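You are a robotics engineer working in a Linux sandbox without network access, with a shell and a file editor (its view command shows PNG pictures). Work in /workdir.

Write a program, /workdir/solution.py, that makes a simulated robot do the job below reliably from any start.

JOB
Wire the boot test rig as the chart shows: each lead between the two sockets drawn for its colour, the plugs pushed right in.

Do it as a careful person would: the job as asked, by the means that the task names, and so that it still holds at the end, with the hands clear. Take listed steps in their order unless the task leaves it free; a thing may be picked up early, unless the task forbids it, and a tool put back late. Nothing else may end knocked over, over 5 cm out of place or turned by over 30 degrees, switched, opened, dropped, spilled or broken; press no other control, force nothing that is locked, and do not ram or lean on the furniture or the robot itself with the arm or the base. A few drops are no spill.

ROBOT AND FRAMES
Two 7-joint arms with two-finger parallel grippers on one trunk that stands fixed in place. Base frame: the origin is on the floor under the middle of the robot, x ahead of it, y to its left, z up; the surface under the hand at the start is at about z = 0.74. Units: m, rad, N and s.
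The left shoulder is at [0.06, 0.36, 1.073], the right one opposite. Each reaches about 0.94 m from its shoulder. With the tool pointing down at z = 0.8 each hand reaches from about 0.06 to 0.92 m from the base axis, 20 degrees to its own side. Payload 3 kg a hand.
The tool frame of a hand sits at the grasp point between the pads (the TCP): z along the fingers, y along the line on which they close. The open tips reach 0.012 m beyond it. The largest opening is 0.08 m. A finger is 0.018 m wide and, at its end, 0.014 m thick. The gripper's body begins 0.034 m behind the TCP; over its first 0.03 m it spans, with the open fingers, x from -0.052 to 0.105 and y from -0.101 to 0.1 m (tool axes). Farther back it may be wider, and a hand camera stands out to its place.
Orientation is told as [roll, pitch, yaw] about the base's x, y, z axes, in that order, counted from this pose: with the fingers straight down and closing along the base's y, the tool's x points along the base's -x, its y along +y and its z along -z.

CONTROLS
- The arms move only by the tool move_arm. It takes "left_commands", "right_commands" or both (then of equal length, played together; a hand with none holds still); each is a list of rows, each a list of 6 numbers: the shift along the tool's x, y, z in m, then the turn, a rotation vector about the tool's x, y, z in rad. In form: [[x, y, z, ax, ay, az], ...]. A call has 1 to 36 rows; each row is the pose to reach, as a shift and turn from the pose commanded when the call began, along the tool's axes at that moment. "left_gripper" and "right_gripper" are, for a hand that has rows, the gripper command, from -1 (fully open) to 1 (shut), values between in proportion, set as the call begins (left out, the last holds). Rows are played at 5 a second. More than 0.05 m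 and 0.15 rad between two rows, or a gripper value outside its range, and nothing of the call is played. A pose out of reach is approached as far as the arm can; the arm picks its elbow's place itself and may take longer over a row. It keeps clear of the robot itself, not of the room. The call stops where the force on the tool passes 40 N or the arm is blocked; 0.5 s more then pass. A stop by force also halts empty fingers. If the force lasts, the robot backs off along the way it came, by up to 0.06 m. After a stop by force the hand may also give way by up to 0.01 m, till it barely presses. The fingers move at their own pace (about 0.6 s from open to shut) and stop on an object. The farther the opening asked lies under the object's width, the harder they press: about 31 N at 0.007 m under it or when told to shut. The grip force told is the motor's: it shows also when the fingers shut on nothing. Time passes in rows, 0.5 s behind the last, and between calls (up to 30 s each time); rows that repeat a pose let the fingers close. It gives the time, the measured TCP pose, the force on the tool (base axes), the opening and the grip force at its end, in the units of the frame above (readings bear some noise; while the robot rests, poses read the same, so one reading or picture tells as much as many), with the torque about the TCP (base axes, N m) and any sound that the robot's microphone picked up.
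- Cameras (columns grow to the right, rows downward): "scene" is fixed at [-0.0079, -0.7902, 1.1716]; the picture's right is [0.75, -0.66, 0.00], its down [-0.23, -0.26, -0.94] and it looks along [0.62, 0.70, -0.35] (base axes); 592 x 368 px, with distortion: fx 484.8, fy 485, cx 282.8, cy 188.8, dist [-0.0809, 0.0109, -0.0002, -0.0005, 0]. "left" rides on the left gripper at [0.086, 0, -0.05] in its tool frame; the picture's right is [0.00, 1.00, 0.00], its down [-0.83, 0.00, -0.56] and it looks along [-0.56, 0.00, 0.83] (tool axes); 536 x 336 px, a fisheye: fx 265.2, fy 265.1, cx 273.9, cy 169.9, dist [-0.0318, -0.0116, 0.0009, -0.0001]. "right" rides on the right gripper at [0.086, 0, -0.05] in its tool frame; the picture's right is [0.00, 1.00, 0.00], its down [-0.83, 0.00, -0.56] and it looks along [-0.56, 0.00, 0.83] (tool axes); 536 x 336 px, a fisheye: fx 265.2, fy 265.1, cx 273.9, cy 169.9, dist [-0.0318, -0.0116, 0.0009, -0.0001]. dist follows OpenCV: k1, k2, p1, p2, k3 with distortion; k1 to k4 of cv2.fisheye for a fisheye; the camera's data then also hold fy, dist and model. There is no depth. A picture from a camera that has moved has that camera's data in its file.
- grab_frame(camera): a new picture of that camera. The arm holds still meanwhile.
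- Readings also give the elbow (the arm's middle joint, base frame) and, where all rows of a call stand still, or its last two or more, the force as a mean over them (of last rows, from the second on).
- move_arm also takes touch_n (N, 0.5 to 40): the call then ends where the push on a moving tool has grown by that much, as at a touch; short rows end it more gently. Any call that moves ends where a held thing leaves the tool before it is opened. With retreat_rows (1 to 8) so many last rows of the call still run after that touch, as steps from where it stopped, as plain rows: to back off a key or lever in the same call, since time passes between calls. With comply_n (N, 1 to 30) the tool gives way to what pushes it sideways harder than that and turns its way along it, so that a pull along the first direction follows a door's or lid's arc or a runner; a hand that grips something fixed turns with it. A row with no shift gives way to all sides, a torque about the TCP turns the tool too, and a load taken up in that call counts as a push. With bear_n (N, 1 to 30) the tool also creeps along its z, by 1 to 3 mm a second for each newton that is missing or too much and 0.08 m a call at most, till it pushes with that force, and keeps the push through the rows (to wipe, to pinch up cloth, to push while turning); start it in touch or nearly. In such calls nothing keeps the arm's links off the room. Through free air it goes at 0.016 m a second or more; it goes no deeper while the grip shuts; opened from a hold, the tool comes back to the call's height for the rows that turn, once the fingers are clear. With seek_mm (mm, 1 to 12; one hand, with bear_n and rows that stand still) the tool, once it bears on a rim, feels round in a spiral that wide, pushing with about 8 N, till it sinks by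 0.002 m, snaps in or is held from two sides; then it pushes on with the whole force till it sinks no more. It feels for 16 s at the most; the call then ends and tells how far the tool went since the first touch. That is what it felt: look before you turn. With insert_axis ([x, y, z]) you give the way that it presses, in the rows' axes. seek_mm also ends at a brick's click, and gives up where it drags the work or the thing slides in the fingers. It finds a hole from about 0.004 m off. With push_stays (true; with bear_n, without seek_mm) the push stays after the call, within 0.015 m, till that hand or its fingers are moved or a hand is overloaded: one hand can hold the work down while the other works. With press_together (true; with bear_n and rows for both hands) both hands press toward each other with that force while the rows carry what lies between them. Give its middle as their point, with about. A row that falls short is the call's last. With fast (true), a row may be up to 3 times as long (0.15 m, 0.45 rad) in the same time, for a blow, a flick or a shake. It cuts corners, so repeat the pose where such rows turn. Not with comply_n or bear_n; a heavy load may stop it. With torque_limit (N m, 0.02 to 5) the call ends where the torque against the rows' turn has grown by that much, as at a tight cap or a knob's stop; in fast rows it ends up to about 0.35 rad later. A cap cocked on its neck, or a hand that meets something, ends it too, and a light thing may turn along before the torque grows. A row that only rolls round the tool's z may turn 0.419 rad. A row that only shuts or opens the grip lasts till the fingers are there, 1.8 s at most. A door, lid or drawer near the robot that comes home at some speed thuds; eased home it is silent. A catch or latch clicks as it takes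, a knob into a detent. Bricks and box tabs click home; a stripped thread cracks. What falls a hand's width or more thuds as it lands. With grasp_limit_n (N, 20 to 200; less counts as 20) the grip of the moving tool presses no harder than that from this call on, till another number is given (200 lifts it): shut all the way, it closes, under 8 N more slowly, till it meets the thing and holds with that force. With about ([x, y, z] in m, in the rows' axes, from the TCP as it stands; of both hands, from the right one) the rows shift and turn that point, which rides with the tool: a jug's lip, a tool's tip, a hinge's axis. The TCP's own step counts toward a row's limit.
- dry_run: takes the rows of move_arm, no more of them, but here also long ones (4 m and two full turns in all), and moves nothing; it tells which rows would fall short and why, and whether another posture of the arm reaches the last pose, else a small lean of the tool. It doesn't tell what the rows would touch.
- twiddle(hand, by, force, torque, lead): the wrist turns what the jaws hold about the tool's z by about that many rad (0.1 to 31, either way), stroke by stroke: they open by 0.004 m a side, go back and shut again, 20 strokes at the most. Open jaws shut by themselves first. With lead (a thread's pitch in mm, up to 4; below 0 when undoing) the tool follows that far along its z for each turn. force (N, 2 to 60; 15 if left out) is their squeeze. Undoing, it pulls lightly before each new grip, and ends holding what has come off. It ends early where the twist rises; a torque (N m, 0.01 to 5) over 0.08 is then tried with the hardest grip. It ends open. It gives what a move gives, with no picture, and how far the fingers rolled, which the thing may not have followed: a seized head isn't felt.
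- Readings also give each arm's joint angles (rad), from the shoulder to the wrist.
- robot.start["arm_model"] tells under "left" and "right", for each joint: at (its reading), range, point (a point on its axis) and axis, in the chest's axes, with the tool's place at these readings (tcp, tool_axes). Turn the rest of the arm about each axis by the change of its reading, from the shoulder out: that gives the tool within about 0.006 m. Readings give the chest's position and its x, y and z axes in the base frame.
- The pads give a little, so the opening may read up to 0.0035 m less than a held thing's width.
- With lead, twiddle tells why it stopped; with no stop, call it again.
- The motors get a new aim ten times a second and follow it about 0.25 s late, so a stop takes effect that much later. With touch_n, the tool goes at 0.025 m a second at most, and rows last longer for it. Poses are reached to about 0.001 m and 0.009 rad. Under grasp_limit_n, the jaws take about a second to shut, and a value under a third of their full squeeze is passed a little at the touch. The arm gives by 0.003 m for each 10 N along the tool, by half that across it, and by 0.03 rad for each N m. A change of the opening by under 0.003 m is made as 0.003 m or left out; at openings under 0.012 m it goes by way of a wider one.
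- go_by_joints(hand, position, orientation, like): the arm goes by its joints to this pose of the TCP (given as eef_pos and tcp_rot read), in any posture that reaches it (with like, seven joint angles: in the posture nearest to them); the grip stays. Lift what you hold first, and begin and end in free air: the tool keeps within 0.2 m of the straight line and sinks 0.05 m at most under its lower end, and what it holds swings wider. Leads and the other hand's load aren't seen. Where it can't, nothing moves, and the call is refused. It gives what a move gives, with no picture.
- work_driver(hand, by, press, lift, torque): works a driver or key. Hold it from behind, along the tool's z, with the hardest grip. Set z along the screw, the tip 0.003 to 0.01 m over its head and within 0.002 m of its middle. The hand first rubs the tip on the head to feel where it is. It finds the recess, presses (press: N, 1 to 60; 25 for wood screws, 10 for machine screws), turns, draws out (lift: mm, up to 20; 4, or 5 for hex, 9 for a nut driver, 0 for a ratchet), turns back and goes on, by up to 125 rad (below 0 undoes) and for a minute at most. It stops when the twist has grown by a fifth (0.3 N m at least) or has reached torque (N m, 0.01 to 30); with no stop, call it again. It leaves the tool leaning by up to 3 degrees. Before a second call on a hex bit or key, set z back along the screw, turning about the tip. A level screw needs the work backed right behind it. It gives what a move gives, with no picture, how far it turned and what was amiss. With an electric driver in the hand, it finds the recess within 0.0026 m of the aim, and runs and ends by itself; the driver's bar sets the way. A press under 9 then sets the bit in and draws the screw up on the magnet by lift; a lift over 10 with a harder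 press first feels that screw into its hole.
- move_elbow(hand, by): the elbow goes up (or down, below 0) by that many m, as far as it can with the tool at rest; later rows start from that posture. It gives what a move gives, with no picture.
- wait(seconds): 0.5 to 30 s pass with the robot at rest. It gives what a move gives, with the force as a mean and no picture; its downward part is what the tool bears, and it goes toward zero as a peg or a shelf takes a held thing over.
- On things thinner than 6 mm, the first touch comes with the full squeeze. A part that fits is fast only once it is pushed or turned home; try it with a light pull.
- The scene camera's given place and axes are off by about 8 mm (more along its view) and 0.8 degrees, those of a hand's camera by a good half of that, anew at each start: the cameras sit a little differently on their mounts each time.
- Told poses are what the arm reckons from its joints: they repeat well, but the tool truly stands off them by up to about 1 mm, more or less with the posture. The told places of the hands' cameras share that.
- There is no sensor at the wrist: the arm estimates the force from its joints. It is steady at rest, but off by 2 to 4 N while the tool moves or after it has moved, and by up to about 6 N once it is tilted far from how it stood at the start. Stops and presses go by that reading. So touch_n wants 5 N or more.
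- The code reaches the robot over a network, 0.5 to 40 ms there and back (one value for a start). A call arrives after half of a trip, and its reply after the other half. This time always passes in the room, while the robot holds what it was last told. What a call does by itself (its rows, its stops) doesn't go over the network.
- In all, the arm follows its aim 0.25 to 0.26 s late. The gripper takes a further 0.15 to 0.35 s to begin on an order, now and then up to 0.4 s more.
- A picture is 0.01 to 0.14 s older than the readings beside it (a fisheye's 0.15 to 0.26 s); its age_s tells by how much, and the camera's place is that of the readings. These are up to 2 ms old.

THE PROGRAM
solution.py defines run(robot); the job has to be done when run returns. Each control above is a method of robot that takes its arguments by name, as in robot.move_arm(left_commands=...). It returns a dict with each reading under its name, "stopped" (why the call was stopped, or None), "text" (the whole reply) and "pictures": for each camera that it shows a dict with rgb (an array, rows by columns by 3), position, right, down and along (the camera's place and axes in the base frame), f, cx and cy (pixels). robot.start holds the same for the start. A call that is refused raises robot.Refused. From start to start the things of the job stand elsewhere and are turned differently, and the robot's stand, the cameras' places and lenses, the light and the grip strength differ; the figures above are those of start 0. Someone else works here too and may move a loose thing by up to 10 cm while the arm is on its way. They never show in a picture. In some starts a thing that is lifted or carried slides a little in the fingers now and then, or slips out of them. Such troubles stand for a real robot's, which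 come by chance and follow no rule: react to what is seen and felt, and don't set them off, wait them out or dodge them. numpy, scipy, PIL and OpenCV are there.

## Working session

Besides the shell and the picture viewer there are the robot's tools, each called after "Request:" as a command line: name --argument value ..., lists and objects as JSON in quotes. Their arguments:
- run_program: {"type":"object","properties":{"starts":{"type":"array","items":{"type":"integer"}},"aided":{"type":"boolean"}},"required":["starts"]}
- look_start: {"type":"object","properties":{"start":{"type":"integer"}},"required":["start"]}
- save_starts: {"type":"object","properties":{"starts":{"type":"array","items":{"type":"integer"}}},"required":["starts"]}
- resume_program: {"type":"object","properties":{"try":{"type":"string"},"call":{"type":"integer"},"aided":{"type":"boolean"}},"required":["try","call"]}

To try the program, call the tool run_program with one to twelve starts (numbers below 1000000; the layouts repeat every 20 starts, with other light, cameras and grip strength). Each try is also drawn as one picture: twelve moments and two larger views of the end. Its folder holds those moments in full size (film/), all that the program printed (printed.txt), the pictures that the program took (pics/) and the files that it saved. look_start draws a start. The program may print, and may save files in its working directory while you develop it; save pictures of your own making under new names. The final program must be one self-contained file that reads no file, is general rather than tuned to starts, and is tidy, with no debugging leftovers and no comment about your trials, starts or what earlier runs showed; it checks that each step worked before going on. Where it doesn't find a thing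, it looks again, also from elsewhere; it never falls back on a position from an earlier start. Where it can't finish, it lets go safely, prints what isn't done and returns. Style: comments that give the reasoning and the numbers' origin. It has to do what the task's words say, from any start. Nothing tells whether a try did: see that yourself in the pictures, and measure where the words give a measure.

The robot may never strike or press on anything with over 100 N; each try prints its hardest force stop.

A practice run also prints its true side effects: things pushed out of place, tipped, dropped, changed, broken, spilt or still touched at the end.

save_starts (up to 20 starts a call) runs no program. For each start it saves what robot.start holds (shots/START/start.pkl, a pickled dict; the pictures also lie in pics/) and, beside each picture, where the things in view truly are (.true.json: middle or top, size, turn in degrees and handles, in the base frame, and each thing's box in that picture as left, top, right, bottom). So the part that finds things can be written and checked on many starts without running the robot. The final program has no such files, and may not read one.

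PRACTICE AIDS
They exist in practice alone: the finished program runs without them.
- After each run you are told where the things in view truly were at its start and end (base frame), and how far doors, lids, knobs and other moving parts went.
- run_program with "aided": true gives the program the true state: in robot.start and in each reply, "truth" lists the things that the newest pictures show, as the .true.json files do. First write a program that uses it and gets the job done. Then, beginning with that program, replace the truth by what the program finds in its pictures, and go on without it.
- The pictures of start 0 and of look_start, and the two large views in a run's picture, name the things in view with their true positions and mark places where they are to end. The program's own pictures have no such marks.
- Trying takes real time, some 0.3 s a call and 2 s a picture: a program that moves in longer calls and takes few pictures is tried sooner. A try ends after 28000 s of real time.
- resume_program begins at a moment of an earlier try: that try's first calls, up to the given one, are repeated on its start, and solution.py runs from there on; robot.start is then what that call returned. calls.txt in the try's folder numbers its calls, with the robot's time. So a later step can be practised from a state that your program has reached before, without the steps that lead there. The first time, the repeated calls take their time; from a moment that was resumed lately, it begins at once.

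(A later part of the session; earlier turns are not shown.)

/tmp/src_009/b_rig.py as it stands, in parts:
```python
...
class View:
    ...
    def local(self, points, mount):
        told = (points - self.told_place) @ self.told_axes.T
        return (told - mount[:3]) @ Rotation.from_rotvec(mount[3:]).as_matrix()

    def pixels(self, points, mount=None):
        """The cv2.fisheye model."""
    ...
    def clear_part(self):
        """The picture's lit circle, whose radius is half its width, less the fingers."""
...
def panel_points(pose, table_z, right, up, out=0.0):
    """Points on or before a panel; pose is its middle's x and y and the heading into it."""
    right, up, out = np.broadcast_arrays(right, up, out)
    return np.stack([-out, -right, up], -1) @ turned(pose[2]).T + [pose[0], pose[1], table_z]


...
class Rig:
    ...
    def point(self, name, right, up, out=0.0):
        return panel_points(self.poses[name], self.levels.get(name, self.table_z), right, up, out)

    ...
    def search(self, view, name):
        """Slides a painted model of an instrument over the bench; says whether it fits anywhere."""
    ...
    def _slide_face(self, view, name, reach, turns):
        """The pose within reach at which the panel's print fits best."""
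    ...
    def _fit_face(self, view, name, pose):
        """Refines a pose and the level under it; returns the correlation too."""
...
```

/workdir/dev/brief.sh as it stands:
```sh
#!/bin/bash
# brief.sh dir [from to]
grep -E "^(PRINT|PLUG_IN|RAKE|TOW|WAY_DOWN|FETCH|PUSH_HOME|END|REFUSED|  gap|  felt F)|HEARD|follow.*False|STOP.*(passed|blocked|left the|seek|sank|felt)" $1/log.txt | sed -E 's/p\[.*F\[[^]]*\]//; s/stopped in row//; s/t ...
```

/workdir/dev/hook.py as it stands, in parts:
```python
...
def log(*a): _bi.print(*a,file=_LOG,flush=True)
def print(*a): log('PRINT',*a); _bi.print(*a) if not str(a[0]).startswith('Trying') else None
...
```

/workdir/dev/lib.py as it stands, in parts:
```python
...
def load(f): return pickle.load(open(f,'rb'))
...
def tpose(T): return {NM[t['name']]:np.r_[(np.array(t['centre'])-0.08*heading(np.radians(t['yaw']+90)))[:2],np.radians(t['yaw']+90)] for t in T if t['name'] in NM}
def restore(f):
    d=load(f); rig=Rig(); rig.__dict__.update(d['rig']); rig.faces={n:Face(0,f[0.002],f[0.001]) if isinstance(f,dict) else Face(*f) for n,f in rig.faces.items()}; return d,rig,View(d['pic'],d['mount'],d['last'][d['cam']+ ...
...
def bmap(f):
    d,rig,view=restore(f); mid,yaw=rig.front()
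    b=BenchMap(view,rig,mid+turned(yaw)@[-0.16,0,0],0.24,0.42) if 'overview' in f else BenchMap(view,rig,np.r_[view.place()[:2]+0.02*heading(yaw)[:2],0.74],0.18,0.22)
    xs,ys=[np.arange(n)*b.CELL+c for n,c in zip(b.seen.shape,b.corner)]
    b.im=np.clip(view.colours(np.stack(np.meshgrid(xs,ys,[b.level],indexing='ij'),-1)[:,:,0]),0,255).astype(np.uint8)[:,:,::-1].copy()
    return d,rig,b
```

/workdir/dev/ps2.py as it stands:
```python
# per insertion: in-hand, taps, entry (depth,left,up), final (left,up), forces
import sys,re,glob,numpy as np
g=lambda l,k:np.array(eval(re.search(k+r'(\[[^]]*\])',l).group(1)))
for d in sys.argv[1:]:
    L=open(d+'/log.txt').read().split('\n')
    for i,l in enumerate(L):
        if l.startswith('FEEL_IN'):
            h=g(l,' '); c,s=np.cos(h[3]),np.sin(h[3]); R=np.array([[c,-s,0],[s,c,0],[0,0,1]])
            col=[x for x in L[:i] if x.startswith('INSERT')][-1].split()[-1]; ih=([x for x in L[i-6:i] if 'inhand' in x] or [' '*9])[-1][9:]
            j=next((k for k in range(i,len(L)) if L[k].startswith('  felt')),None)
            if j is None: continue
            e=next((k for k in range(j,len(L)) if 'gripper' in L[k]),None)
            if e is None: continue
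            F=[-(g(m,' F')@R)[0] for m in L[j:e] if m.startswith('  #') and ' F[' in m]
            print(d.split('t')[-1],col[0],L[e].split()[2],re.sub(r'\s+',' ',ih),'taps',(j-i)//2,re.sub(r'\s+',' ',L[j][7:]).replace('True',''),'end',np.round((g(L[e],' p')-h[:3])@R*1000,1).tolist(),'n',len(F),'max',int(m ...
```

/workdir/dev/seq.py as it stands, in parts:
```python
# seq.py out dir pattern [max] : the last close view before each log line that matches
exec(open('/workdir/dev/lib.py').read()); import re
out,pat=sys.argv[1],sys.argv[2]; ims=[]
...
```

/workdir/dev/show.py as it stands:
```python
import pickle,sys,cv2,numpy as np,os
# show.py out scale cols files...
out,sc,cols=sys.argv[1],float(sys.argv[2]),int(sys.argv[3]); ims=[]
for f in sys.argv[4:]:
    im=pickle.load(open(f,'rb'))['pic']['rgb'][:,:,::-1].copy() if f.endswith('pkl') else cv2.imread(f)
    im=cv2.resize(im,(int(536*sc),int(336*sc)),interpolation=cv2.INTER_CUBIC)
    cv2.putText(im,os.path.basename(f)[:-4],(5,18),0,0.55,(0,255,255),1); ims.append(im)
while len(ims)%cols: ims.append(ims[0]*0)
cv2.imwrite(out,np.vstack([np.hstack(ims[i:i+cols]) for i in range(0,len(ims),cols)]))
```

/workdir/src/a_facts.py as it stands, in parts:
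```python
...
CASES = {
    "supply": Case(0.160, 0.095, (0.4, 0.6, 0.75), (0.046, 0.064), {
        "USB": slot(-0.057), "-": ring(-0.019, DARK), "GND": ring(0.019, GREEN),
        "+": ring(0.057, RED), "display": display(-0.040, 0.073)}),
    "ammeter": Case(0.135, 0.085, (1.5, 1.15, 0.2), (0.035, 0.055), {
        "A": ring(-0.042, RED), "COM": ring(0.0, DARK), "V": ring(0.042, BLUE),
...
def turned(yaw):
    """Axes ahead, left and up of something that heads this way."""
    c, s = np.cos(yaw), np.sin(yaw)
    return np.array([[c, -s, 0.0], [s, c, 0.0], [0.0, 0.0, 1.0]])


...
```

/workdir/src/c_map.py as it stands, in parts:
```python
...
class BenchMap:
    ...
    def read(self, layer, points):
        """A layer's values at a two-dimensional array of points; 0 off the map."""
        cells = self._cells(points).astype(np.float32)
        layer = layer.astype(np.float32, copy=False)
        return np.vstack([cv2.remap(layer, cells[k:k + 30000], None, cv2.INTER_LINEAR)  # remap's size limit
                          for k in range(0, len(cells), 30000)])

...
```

View /workdir/v/a.png

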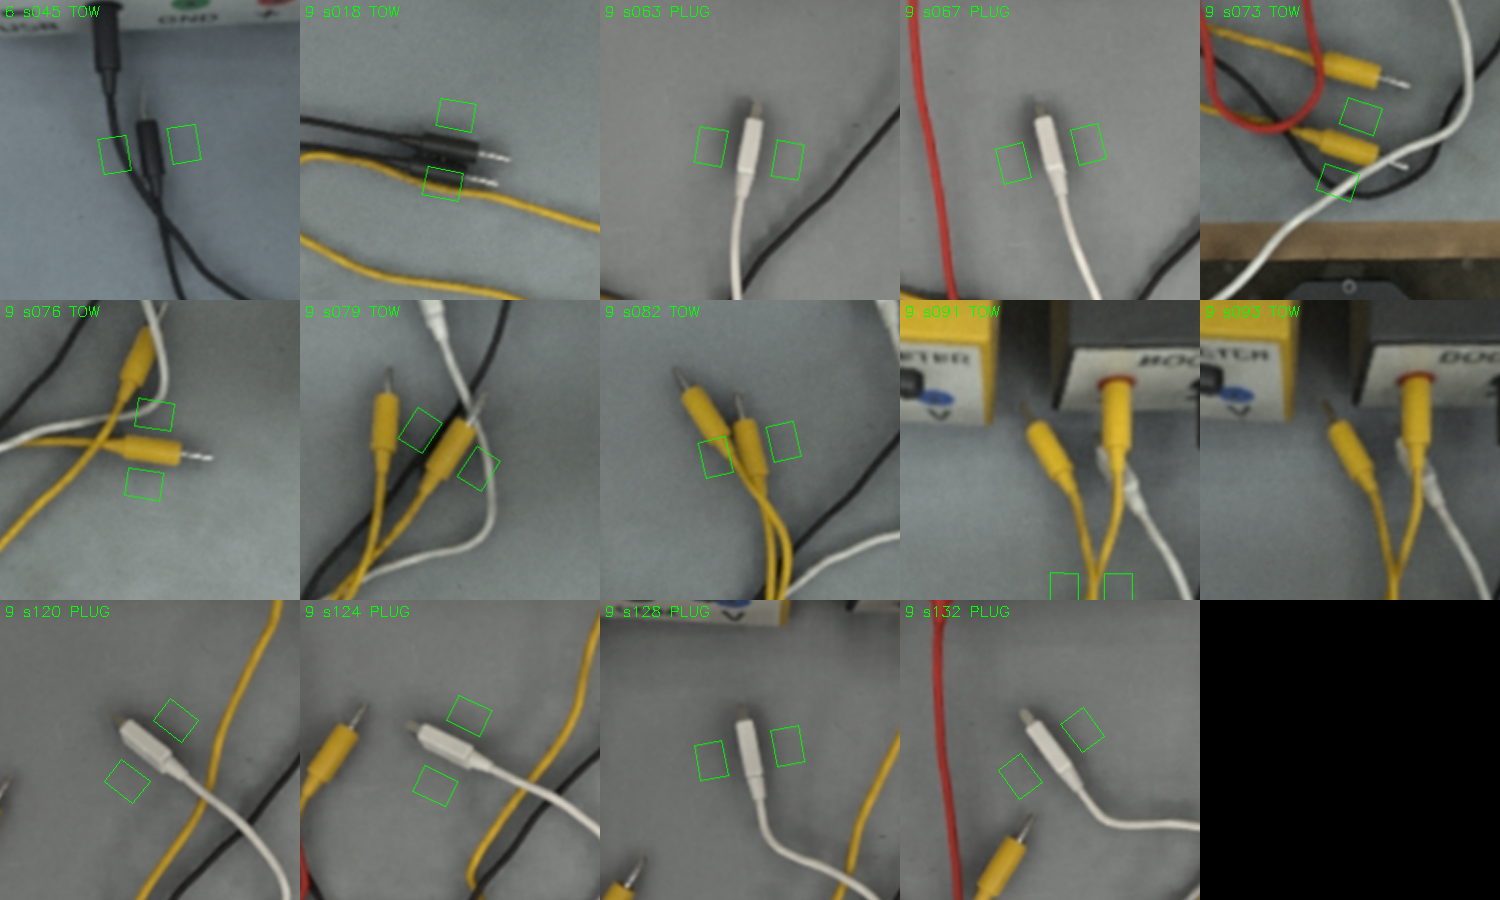

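```bash
cd /workdir && cat > dev/ov.py <<'E'
# ov.py out cols scale pkl... : rectified overviews
exec(open('/workdir/dev/lib.py').read()); ims=[]; n=int(sys.argv[2]); sc=float(sys.argv[3])
for f in sys.argv[4:]:
    d,rig,b=bmap(f); t=cv2.resize(b.im[::-1,::-1][30:420,40:800],None,fx=sc,fy=sc,interpolation=cv2.INTER_AREA); cv2.putText(t,f.split('start')[-1][:7],(4,16),0,0.5,(0,255,0),1); ims.append(t)
ims+=[ims[0]*0]*(-len(ims)%n); cv2.imwrite(sys.argv[1],np.vstack([np.hstack(ims[k:k+n]) for k in range(0,len(ims),n)]))
E
ls runs/016_start9/*overview*.pkl | sed 's/.*\/s//; s/_.*//' | tr '\n' ' '; grep -n "^INSERT.*white" -A3 runs/016_start9/log.txt | grep PIC; F=$(ls runs/016_start9/*overview*.pkl | awk -F/ '{n=substr($3,2,3)+0; if(n>=36&&n<=66)print}'); python dev/ov.py v/a.png 3 0.66 $(echo $F | cut -d' ' -f1,2,3,7,8) $(ls runs/016_start9/s1[23]*overview*.pkl | sed -n '2p;4p;6p'); python - <<'E'
import pickle,glob
for f in sorted(glob.glob('/workdir/runs/016_start9/*overview*.pkl'))[9:22]:
    d=pickle.load(open(f,'rb')); print(f[-23:-19],[(t['centre'],t.get('tilt')) for t in d['truth'] if 'white' in t['name']])
print([t for t in d['truth'] if 'white' in t['name']][:2])
E
```

```text
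010 013 016 019 021 026 028 033 038 040 047 052 054 056 057 059 060 062 064 066 068 070 072 075 078 081 084 090 092 094 096 103 111 119 121 123 125 127 129 131 133 s040 [([0.536, -0.271, 0.742], None), ([0.448, -0.124, 0.744], 90), ([0.485, -0.116, 0.744], 90)]
s047 [([0.536, -0.271, 0.742], None), ([0.448, -0.124, 0.744], 90), ([0.485, -0.116, 0.744], 90)]
s052 [([0.473, -0.002, 0.748], None), ([0.651, 0.184, 0.774], 90), ([0.485, -0.116, 0.744], 90)]
s054 [([0.504, 0.014, 0.868], None), ([0.651, 0.184, 0.774], 90), ([0.571, -0.076, 1.008], 53)]
s056 [([0.503, 0.019, 0.864], None), ([0.651, 0.184, 0.774], 90), ([0.573, -0.098, 1.015], 63)]
s057 [([0.5, 0.02, 0.878], None), ([0.651, 0.184, 0.774], 91), ([0.562, -0.082, 0.987], 26)]
s059 [([0.539, -0.033, 0.761], None), ([0.651, 0.184, 0.774], 91), ([0.655, -0.176, 0.759], 53)]
s060 [([0.533, -0.03, 0.759], None), ([0.651, 0.184, 0.774], 91), ([0.662, -0.172, 0.751], 76)]
s062 [([0.468, 0.045, 0.755], None), ([0.651, 0.184, 0.774], 91), ([0.565, -0.099, 0.752], 73)]
s064 [([0.468, 0.045, 0.755], None), ([0.651, 0.184, 0.774], 91), ([0.565, -0.1, 0.752], 73)]
s066 [([0.471, 0.052, 0.755], None), ([0.651, 0.184, 0.774], 91), ([0.574, -0.051, 0.754], 69)]
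s068 [([0.471, 0.052, 0.755], None), ([0.651, 0.184, 0.774], 91), ([0.573, -0.05, 0.754], 69)]
s070 [([0.471, 0.052, 0.755], None), ([0.651, 0.184, 0.774], 91), ([0.573, -0.05, 0.754], 69)]
[{'name': 'white lead', 'centre': [0.471, 0.052, 0.755], 'corners': [[0.554, -0.055, 0.761], [0.629, 0.181, 0.773], [0.364, 0.079, 0.749], [0.464, -0.078, 0.75]], 'top_z': 0.773}, {'name': 'white data plug', 'centre': [0.651, 0.184, 0.774], 'size': [0.016, 0.008, 0.047], 'yaw': -83.0, 'tilt': 91, 'foot_top_z': [0.769, 0.778]}]
```

View /workdir/v/a.png

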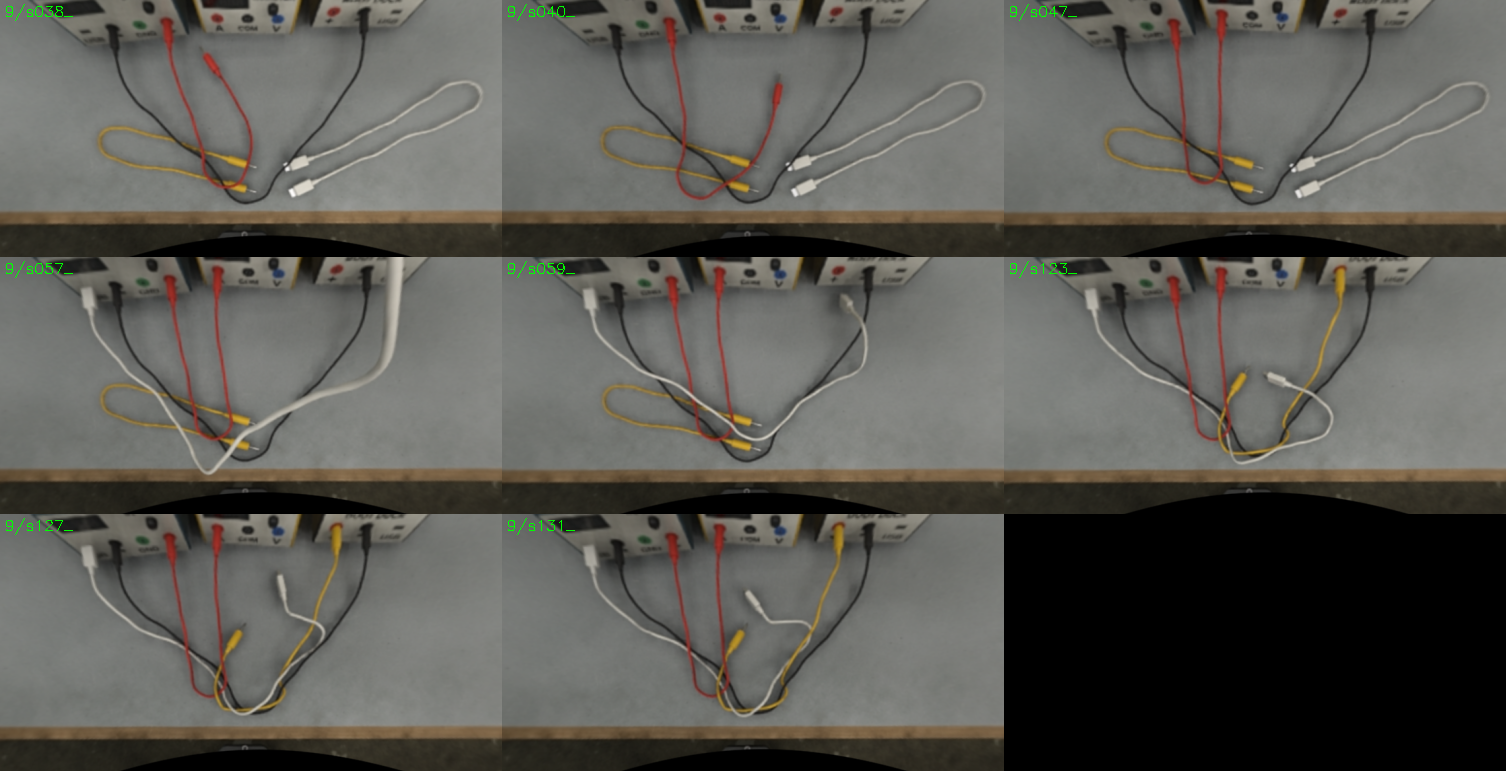

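```bash
cd /workdir && sed -n '/^TOW <white \[0.484/,/PIC s054/p' runs/016_start9/log.txt | cut -c1-150 | sed "s/'//g"; python dev/show.py v/a.png 1.2 2 runs/016_start9/s05[3-6]*.pkl; grep -B12 thud runs/00[89]_start*/log.txt | grep -E "thud|TOW|LAY|PLUG|INSERT|PRINT" | cut -c6-100
```

```text
TOW <white [0.484, -0.116] 110 s1.11 n50 err 0.0 -0.7 z4.3 1d t90> ((dock USB)) {farthest: 0.07} right 0.0040
TOUCH_DOWN [0.496, -0.149, 0.752, 1.737, 0.0] 0.0130
  #284 549.1 r n17 {right_gripper: 0.68} p[0.4955, -0.1485, 0.8756] r[-0.0, 0.0, 1.74] F[0.8, 0.3, -0.2] w0.0125  
  #285 554.4 r n24 {touch_n: 10.0} p[0.4948, -0.1498, 0.7549] r[-0.0, 0.0, 1.74] F[0.3, 1.0, 0.3] w0.0125  
  #286 556.2 r n8 {touch_n: 6.0} p[0.4958, -0.1498, 0.7522] r[0.01, -0.0, 1.74] F[0.8, 0.5, -0.5] w0.0125  STOP 6 (right): touch
  #287 558.0 r n4 {right_gripper: 1.0} p[0.4958, -0.1497, 0.7522] r[0.01, -0.0, 1.74] F[0.6, 0.6, -1.0] w0.0027  
LAY_DOWN [0.528, -0.09, 0.752, 0.0, 0.0] 0.0130
  #288 565.7 r n36 {touch_n: 8.0} p[0.5154, -0.1133, 0.8747] r[0.0, -0.0, 0.68] F[-0.3, 0.2, -0.2] w0.0027  
  #289 567.6 r n7 {touch_n: 8.0} p[0.5273, -0.0903, 0.8748] r[-0.0, 0.0, -0.0] F[0.2, -0.3, -0.5] w0.0027  
  #290 572.6 r n22 {touch_n: 8.0} p[0.5283, -0.0894, 0.77] r[-0.0, -0.0, -0.0] F[-0.6, -0.2, -0.3] w0.0027  
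  #291 575.1 r n10 {touch_n: 6.0} p[0.5275, -0.0903, 0.7558] r[-0.0, 0.0, -0.0] F[-0.3, -0.6, 1.1] w0.0027  
  #292 576.6 r n4 {right_gripper: 0.68} p[0.5275, -0.0904, 0.7557] r[0.0, 0.0, 0.0] F[0.1, -0.2, 0.4] w0.0127  
  #293 579.4 r n11 {touch_n: 8.0} p[0.5268, -0.0906, 0.8051] r[0.0, 0.0, 0.0] F[1.3, 1.3, -0.5] w0.0127  
  #294 580.3 r n2  p[0.5274, -0.09, 0.8752] r[-0.0, -0.0, -0.0] F[0.7, 0.5, -0.7] w0.0127  
ADVANCE white
OVERVIEW
  #295 582.2 r n7 {right_gripper: -1.0} p[0.5288, -0.0402, 1.0253] r[-0.0, 0.17, 0.02] F[0.1, 0.6, -0.3] w0.0798  
  #296 PIC s054_right_overview
008_start1/log.txt:  #198 366.6 l n10  p[0.6186, -0.1373, 0.9345] r[0.0, 0.31, -0.05] F[-1.0, 1
008_start3/log.txt-TOW   <white [0.477, -0.04] 73 s1.10 n40 err -0.3 -0.8 z4.8 -1d t90> (supply
008_start3/log.txt:  #478 849.0 r n6  p[0.4692, -0.0548, 0.8743] r[-0.0, 0.0, 0.0] F[-1.4, 0.4,
009_start7/log.txt-TOW <black [0.546, -0.226] -46 s1.15 n48 err -0.8 -0.7 z5.9 -0d t89> ((dock 
009_start7/log.txt-LAY_DOWN [0.428, -0.335, 0.752, -0.162, 0.0] 0.0130
009_start7/log.txt:  #62 139.5 l n24 {'touch_n': 6.0} p[0.4281, -0.3353, 0.7565] r[0.0, 0.0, -0
009_start8/log.txt-LAY_DOWN [0.453, 0.038, 0.752, 0.062, 0.0] 0.0130
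009_start8/log.txt:  #143 289.6 r n7  p[0.469, 0.0545, 1.0255] r[-0.0, 0.18, 0.04] F[2.5, 1.3, 
```

View /workdir/v/a.png

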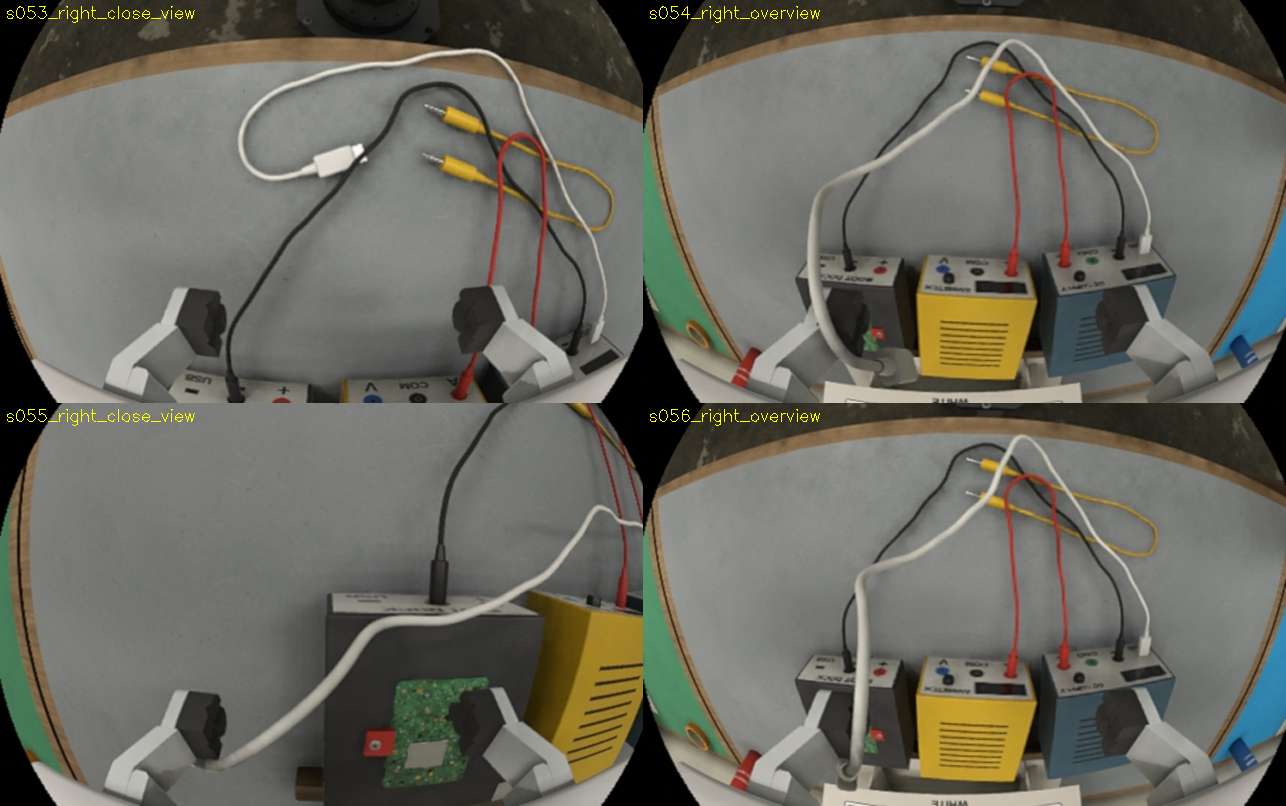

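```bash
cd /workdir && sed -i 's/s\/ 0\\.001 \/ \//s\/ 0\\.001 \/ \/; s\/the force on the tool changed.*\/touch\/; s\/_pinches\/\/; s\/{.farthest.: 0.07}\/neck\/; s\/ 0\\.0(04|12|16)0$\/\//' dev/brief.sh; for s in 4 7; do echo "== $s"; dev/brief.sh runs/016_start$s 1 90; done; python dev/ps2.py runs/016_start{4,6,7,9}; awk '/^INSERT \(supply USB\)/{n++} n==1' runs/016_start6/log.txt | grep -E "follow|inhand|press ->" | head -5;  awk '/^INSERT \(supply USB\)/{n++} n==2' runs/016_start6/log.txt | grep -E "follow|inhand|FEEL|touch_n': 6" | head -12 | cut -c1-100
```

```text
== 4

== 7

4 0 l [ 0.2 0.2 -0.4] 90 taps 2  [ 5.2 0.1 -0.5] end [0.6, 0.3, -0.1] n 9 max 22 *
4 0 l [ 0. -0.1 0.3] 86 taps 2  [7. 0. 0.4] end [30.6, -7.7, -1.2] n 18 max 19 *
4 0 r [2.4 0. 0.4] 90 taps 2  [ 9.8 0. -0.7] end [-1.0, 0.0, -1.1] n 4 max 8 *
4 0 r [-0.4 0.1 -0.6] 90 taps 2  [ 4.6 0.2 -0.8] end [30.7, 9.0, -0.8] n 19 max 26 *
4 0 r [-0.4 0.5 1.5] 86 taps 2  [ 1.6 0.1 -0.7] end [7.1, 4.3, -0.6] n 8 max 12 
4 0 r [-0.3 -0.5 0.2] 90 taps 7  [ 3.6 -1.7 -1. ] end [8.2, -5.3, -0.7] n 7 max 13 *
4 0 l [0.6 0.3 0. ] 90 taps 2  [10.2 -0.1 -0.1] end [0.1, 0.3, 0.5] n 5 max 13 *
4 0 l [-0.5 0.1 1.5] 77 taps 9  [ 5.6 -0.2 3.2] end [-174.2, -125.5, -24.1] n 30 max 13 
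4 0 l [0.8 0.4 0.3] 90 taps 2  [11.6 -0. -0.4] end [1.5, -0.3, 1.0] n 4 max 10 *
6 0 r [ 1. -0.6 -0.2] 91 taps 2  [ 1.3 -0.1 -0.6] end [-115.5, -10.3, -24.4] n 22 max 13 
6 0 l [-0.4 0. -0.9] 90 taps 2  [ 6.2 0.2 -0. ] end [2.3, 1.5, 0.2] n 6 max 10 *
6 0 l [-1. 0.1 0.3] 90 taps 2  [11.6 0.3 -0.5] end [1.5, 0.7, 0.2] n 5 max 13 *
6 0 l [ 2.3 -0.1 0.2] 90 taps 2  [ 2.9 0.6 -0.3] end [-1.3, 1.5, 0.6] n 18 max 15 *
6 0 l [-0.5 -0.8 -0.5] 90 taps 5  [ 8. 1.8 -0.4] end [3.5, 2.2, -0.6] n 7 max 12 *
6 0 r [0.7 0.1 0.1] 90 taps 2  [-0.2 0.4 -0.4] end [-94.2, -159.0, -27.3] n 24 max 13 
6 0 r [-1.5 -0.3 0.2] 90 taps 2  [ 4.6 0.8 -0.1] end [1.3, -0.0, 0.3] n 4 max 14 
6 0 r [-1.6 -0. 0.1] 88 taps 19 False [-0.4 -0.1 5.8] end [-157.9, -91.3, -26.0] n 5 max 1 
6 0 r [-0.5 -0.1 -0.5] 90 taps 2  [ 1. -0.3 -0.1] end [-0.9, -0.4, 0.4] n 10 max 15 *
7 0 r [ 0. -0.2 -0.1] 90 taps 2  [ 6.7 -0.5 -0.1] end [-0.4, -0.7, -0.2] n 7 max 14 *
7 0 r [ 0.7 0.1 -0.2] 90 taps 2  [10.3 0.3 0.4] end [-0.2, -0.6, 0.9] n 5 max 17 *
7 0 l [ 2.2 -0.1 -0.8] 90 taps 3  [8.1 0.1 1.3] end [-1.1, 1.3, 2.1] n 7 max 11 *
7 0 l [-0. 0.3 0.9] 80 taps 9  [ 4.7 -0.1 3.9] end [-145.1, -130.3, -22.8] n 19 max 14 
7 0 l [-1. 0.1 -0.5] 88 taps 3  [ 5. -0.4 1.7] end [0.6, -0.6, 0.8] n 8 max 18 *
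7 0 l [ 0. 0.2 -1. ] 90 taps 2  [ 4.2 -0.4 0.9] end [12.7, 0.4, 1.1] n 12 max 17 *
7 0 r [-1.4 0.1 1. ] 80 taps 3  [ 7. -0.1 2.7] end [47.4, -4.3, -2.4] n 34 max 23 *
7 0 r [ 0.6 -0.4 0.1] 90 taps 2  [ 0.6 -0. 0.2] end [-0.7, 0.1, 0.1] n 5 max 10 *
7 0 r [-0.1 0. 0.4] 90 taps 2  [ 2.8 0.2 -0.8] end [1.8, -2.3, -0.3] n 5 max 14 
9 0 l [ 0.5 -0.5 -0.2] 90 taps 2  [ 4.2 -0.1 -0.2] end [0.3, 0.5, 0.9] n 7 max 13 *
9 0 l [ 0.7 -1.1 0.5] 91 taps 2  [11.5 0. -0.3] end [3.0, 1.2, 0.7] n 5 max 15 *
9 0 r [ 1.2 -0.1 0.2] 86 taps 3  [3.3 0. 1.3] end [1.5, -1.7, -0.8] n 18 max 16 *
9 0 r [ 0.7 -0.2 -0.4] 90 taps 2  [ 5.4 0.3 -0.6] end [10.0, 3.6, -0.2] n 11 max 16 *
9 0 r [-0.1 0.2 -0.1] 90 taps 2  [ 2.6 -0.2 -0.1] end [1.1, -0.5, -0.2] n 4 max 10 *
9 0 l [ 4.5 -0.6 -3.2] 85 taps 2  [ 1.6 -0.5 -0.3] end [-5.6, 0.4, -3.5] n 21 max 12 *
  inhand [ 0.7 -0.5  0.4] 90
  follow  supply -> True 0.83 dz 0.1 err -1.5 0.0 -0.4d
  inhand [0.7 0.1 0.1] 90
  follow  supply -> True 0.75 dz 0.1 err -1.5 -0.1 -0.3d
  press -> 0.0062 
  inhand [-1.1 -0.2  0.6] 88
  follow  supply -> True 0.80 dz 0.0 err -0.4 -0.2 -0.7d
  inhand [-1.6 -0.   0.1] 88
  follow  supply -> True 0.76 dz -0.0 err -1.0 -0.1 -0.5d
FEEL_IN [0.589, 0.152, 0.785, 0.078, 0.436]
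  #403 748.3 r n18 {'touch_n': 6.0} p[0.58, 0.1564, 0.7857] r[0.0, -0.44, 0.07] F[-1.8, -1.3, -0.7] 
  #405 751.6 r n15 {'touch_n': 6.0} p[0.5819, 0.1512, 0.7856] r[0.0, -0.44, 0.08] F[-2.9, -0.4, -0.4
  #407 754.7 r n15 {'touch_n': 6.0} p[0.5816, 0.1509, 0.7871] r[0.0, -0.44, 0.08] F[-1.8, -0.1, -0.1
  #409 757.9 r n16 {'touch_n': 6.0} p[0.5807, 0.1512, 0.7836] r[0.0, -0.44, 0.08] F[-3.0, -1.4, -0.6
  #411 761.0 r n15 {'touch_n': 6.0} p[0.5817, 0.1504, 0.7867] r[0.0, -0.43, 0.08] F[-1.9, 0.8, -1.7]
  #413 764.3 r n15 {'touch_n': 6.0} p[0.5808, 0.1525, 0.7862] r[-0.01, -0.44, 0.08] F[-1.6, -0.9, -0
  #415 767.3 r n15 {'touch_n': 6.0} p[0.5809, 0.1501, 0.7841] r[0.0, -0.44, 0.08] F[-2.3, -1.0, -0.4sed: -e expression #1, char 274: Invalid preceding regular expression
sed: -e expression #1, char 274: Invalid preceding regular expression
```

```bash
cd /workdir && sed -i 's/s\/{.farthest.: 0.07}\/neck\//s\/..farthest.: 0.07.\/neck\//' dev/brief.sh; for s in 4 7; do echo "== $s"; dev/brief.sh runs/016_start$s 1 90; done; cat > /tmp/t5.py <<'E'
import sys,re,glob,numpy as np
g=lambda l,k:np.array(eval(re.search(k+r'(\[[^]]*\])',l).group(1)))
O={'white':[],'b':[]}
for d in glob.glob('runs/016_start*')+glob.glob('runs/009_start*'):
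    L=open(d+'/log.txt').read().split('\n')
    for i,l in enumerate(L):
        if l.startswith('FEEL_IN'):
            h=g(l,' '); w=np.array([np.cos(h[3]),np.sin(h[3]),0]); wh='white' in [x for x in L[:i] if x.startswith('INSERT')][-1]
            ih=[x for x in L[i-4:i] if 'inhand' in x]; fo=[x for x in L[i-4:i] if 'follow' in x and 'err' in x]
            if not ih or not fo: continue
            true=float(fo[-1].split('err')[1].split()[0])-float(ih[-1].split('[')[1].split()[0])
            j=next(k for k in range(i,len(L)) if L[k].startswith('  felt') or k==len(L)-1)
            D=[(g(m,' p')-h[:3])@w*1000+(8 if wh else 16) for m in L[i:j] if "touch_n': 6" in m]
            O['white' if wh else 'b'].append((true,min(D)-true))
for k,v in O.items(): v=np.array(v); print(k,len(v),np.round(np.percentile(v,[0,5,25,50,75,95,100],axis=0).T,1))
E
python /tmp/t5.py
```

```text
== 4

PRINT order black red white yellow
RAKE <black [0.462, 0.156] -103 s1.17 n45>  left 
RAKE <black [0.509, 0.145] -103 s1.18 n46>  left 
RAKE <black [0.458, 0.145] -111 s0.96 n50>  left 
TOW <black [0.446, 0.142] -106 s0.89 n49> body left
! the left hand stopped:  24 (left hand): touch
TOW <black [0.446, 0.142] -106 s0.89 n50> cable left
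PLUG_IN <black [0.501, 0.144] 37 s1.04 n36>  left (supply -) +snap@245.9
TOW <black [0.451, 0.001] 55 s1.12 n36> neck left
PLUG_IN <black [0.449, -0.086] -2 s1.02 n26>  left (dock -) +snap@350.8
RAKE <red [0.484, -0.047] 123 s1.14 n49>  right 
PLUG_IN <red [0.445, -0.053] 130 s1.14 n49>  right (supply +) +snap@438.0
PLUG_IN <red [0.538, 0.035] 27 s1.16 n26>  right (ammeter A) +snap@505.0
TOW <white [0.357, -0.079] 106 s1.13 n46> neck right
PLUG_IN <white [0.47, -0.016] 17 s1.14 n31>  right (supply USB)
  follow  supply -> False 0.44 dz -0.0 err 4.1 0.6 -1.3d
  gap (supply USB) white -> 0.0020 true [3.8, 0.0, 0.0]
PUSH_HOME (supply USB) white 0.0035
  follow  supply -> False 0.32 dz -0.3 err 5.9 4.2 -2.7d
  gap (supply USB) white -> 0.0025 true [4.5, 1.3, 1.0]
PUSH_HOME (supply USB) white 0.0035
  follow  supply -> False 0.31 dz -0.1 err 5.1 4.2 -2.7d
  gap (supply USB) white -> 0.0025 true [3.5, 2.4, 1.0]
! the white plug stands out by 3 mm
  gap (supply USB) white -> 0.0025 true [3.5, 2.4, 1.0]
PUSH_HOME (supply USB) white 0.0035
  follow  supply -> False 0.36 dz 0.0 err 5.8 4.5 -3.3d
PLUG_IN <white [0.496, -0.054] 4 s1.14 n26>  right (dock USB) +snap@781.0
TOW <yellow [0.395, 0.036] -85 s1.14 n50> neck left
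PLUG_IN <yellow [0.497, -0.129] -42 s0.98 n34>  left (dock +) +snap@886.8
TOW <yellow [0.478, 0.023] -20 s0.97 n28> body left
PLUG_IN <yellow [0.509, -0.048] -25 s0.98 n50>  left (ammeter COM)
! the yellow plug did not go into its socket
PLUG_IN <yellow [0.403, -0.17] -13 s0.97 n37>  left (ammeter COM) +snap@1089.5
PRINT All eight plugs are home.
END sim 1129.9 calls 640 cpu 50
== 7

PRINT order red yellow black white
RAKE <red [0.593, -0.139] 97 s1.15 n50>  right 
PLUG_IN <red [0.562, -0.139] 104 s1.15 n50>  right (supply +) +snap@116.5
PLUG_IN <red [0.653, -0.12] -9 s0.95 n24>  right (ammeter A) +snap@169.6
PLUG_IN <yellow [0.476, 0.052] -120 s1.18 n49>  left (dock +) +snap@249.4
TOW <yellow [0.53, 0.003] -117 s1.09 n50> body left
PLUG_IN <yellow [0.611, -0.12] -42 s0.98 n50>  left (ammeter COM)
! the yellow plug did not go into its socket
PLUG_IN <yellow [0.555, -0.244] -66 s0.96 n50>  left (ammeter COM) +snap@453.7
TOW <black [0.583, -0.017] 46 s0.78 n33> body left
PLUG_IN <black [0.594, 0.077] 18 s1.09 n50>  left (supply -) +snap@553.5
TOW <black [0.645, 0.019] -2 s1.00 n26> body left
PLUG_IN <black [0.619, -0.151] 9 s0.98 n50>  right (dock -) +snap@692.2
PLUG_IN <white [0.475, -0.148] 87 s1.14 n45>  right (supply USB) +snap@754.8
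TOW <white [0.523, -0.151] 83 s1.07 n50> neck right
PLUG_IN <white [0.551, -0.247] -8 s1.14 n50>  right (dock USB)
  follow  dock -> False 0.44 dz -0.1 err 4.1 -2.5 1.9d
  gap (dock USB) white -> 0.0045 true [4.2, -1.2, 0.0]
PUSH_HOME (dock USB) white 0.0045 +snap@870.4
PRINT All eight plugs are home.
END sim 906.9 calls 500 cpu 32
white 25 [[-2.2 -1.1 -0.5  0.6  1.5  2.6  3.4]
 [-2.  -1.8 -1.3 -0.9 -0.6  0.1  0.4]]
b 67 [[-4.2 -2.6 -0.7  0.   0.6  1.9  2.3]
 [-1.  -0.8 -0.4  0.   0.4  0.9  3.7]]
```

```bash
cd /workdir && cat > /tmp/t6.py <<'E'
exec(open('/workdir/dev/lib.py').read())
R=[]
for dr in sorted(glob.glob('runs/016_start*')):
    L=open(dr+'/log.txt').read().split('\n')
    for i,l in enumerate(L):
        if 'PIC' in l and l.endswith('_press'):
            d,rig,view=restore(f'{dr}/{l.split()[-1]}.pkl'); n=L[i+1].split()[1]; t=tpose(d['truth']).get(n)
            lk,pose,level=rig._fit_face(view,n,rig._slide_face(view,n,0.03,(-5,0,5)))
            so=[x for x in L[:i] if x.startswith('PRESS')][-1].split()[2][:-1]; r=CASES[n].marks[so].right
            e=(panel_points(t,0,r,0)-panel_points(pose,0,r,0))@turned(t[2])*1000
            R.append(f"{n[0]}{so} {lk:.2f} {e[0]:.1f} {e[1]:.1f} {np.degrees(t[2]-pose[2]):.1f}d")
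print(' | '.join(R))
E
python /tmp/t6.py; python dev/show.py v/a.png 1 3 $(ls runs/016_start4/*right_press.pkl | tail -5 | sed -n '1p;4p;5p')
```

```text
d- 0.88 0.5 -0.1 0.3d | d- 0.88 0.1 -0.2 0.4d | d- 0.88 -0.0 0.7 0.2d | d- 0.87 0.6 -0.7 0.8d | d- 0.86 -0.3 -0.2 0.7d | d- 0.86 0.1 -0.1 0.8d | d- 0.85 0.9 0.9 0.2d | d- 0.85 0.2 0.9 0.5d | aA 0.73 0.3 -0.1 0.4d | aA 0.73 -0.2 0.3 0.0d | aA 0.72 -0.3 -0.1 0.3d | aA 0.73 -0.4 -0.3 0.6d | aA 0.73 -0.4 -0.4 0.2d | sUSB 0.45 0.5 -0.5 -0.3d | sUSB 0.44 0.3 -0.7 -0.1d | sUSB 0.36 3.1 -1.5 0.3d | sUSB 0.35 2.5 -0.2 -0.3d | sUSB 0.38 0.8 0.2 -0.5d | dUSB 0.56 0.7 -0.4 0.5d | dUSB 0.33 -2.5 -2.3 1.1d | s- 0.62 -1.0 0.7 -0.1d | s- 0.61 -0.6 -0.3 0.3d | s- 0.61 -1.2 -0.8 0.7d | d- 0.61 1.1 0.0 0.0d | d- 0.61 1.8 0.1 -0.1d | d- 0.64 0.9 0.1 -0.2d | d- 0.65 1.1 -0.1 -0.0d | d- 0.64 -0.3 -0.6 0.4d | dUSB 0.44 1.0 0.4 -0.5d | aA 0.76 1.3 0.2 -0.4d | aA 0.77 -1.6 -0.8 0.2d
```

View /workdir/v/a.png

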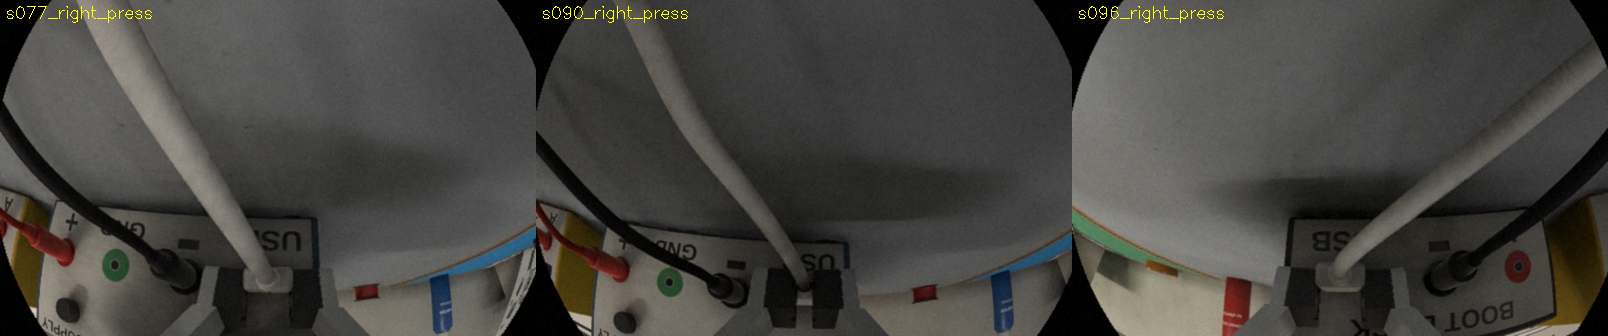

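```bash
cd /workdir && cat > /tmp/t6.py <<'E'
exec(open('/workdir/dev/lib.py').read())
R=[]
for dr in sorted(glob.glob('runs/016_start*')):
    L=open(dr+'/log.txt').read().split('\n')
    for i,l in enumerate(L):
        if 'PIC' in l and l.endswith('_press'):
            d,rig,view=restore(f'{dr}/{l.split()[-1]}.pkl'); n=L[i+1].split()[1]; t=tpose(d['truth']).get(n)
            so=[x for x in L[:i] if x.startswith('PRESS')][-1].split()[2][:-1]; r=CASES[n].marks[so].right
            if so!='USB': continue
            for nm,lb in rig.filled|{(n,so)}:
                c=rig.point(nm,*np.meshgrid(CASES[nm].marks[lb].right+np.array([-.008,.008]),[0.026,0.042],[0,0.055])).reshape(-1,3)
                if view.local(c,view.mount)[:,2].min()>0: cv2.fillConvexPoly(view.clear_part(),cv2.convexHull(view.pixels(c).astype(np.int32)),0)
            lk,pose,level=rig._fit_face(view,n,rig._slide_face(view,n,0.012,(-4,0,4)))
            e=(panel_points(t,0,r,0)-panel_points(pose,0,r,0))@turned(t[2])*1000
            R.append(f"{n[0]}{so} {lk:.2f} {e[0]:.1f} {e[1]:.1f} {np.degrees(t[2]-pose[2]):.1f}d")
print(' | '.join(R))
E
python /tmp/t6.py
```

```text
sUSB 0.48 0.1 -0.1 -0.6d | sUSB 0.43 0.4 -0.3 -0.5d | sUSB 0.36 1.8 -0.6 -0.1d | sUSB 0.37 2.8 0.2 -1.0d | sUSB 0.33 9.1 -6.3 -0.9d | dUSB 0.75 -0.4 -0.4 -0.2d | dUSB 0.68 0.4 -0.6 1.7d | dUSB 0.69 0.5 0.2 -0.7d
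```

```bash
cd /workdir && grep -h -B1 "hand stopped" runs/016_start*/log.txt | grep "#" | cut -c1-110; python dev/seq.py v/a.png '^TOW .*(body|farthest)' 20 runs/016_start4 runs/016_start7 runs/016_start9
```

```text
  #82 135.1 l n24 {'touch_n': 10.0} p[0.4459, 0.1424, 0.7643] r[-0.0, 0.0, -1.86] F[-0.8, -2.3, 1.5] w0.0212  
  #224 397.3 l n24 {'touch_n': 10.0} p[0.5553, 0.0973, 0.7624] r[0.0, -0.0, 0.16] F[-1.0, -0.4, 4.1] w0.0209  
  #54 98.0 l n24 {'touch_n': 10.0} p[0.5408, 0.1007, 0.7633] r[-0.0, -0.0, -1.76] F[0.1, 0.8, 2.3] w0.0208  ST
  #474 965.7 l n24 {'touch_n': 10.0} p[0.5658, -0.0909, 0.761] r[0.0, 0.0, 0.22] F[-0.5, -1.1, 2.2] w0.021  ST
```

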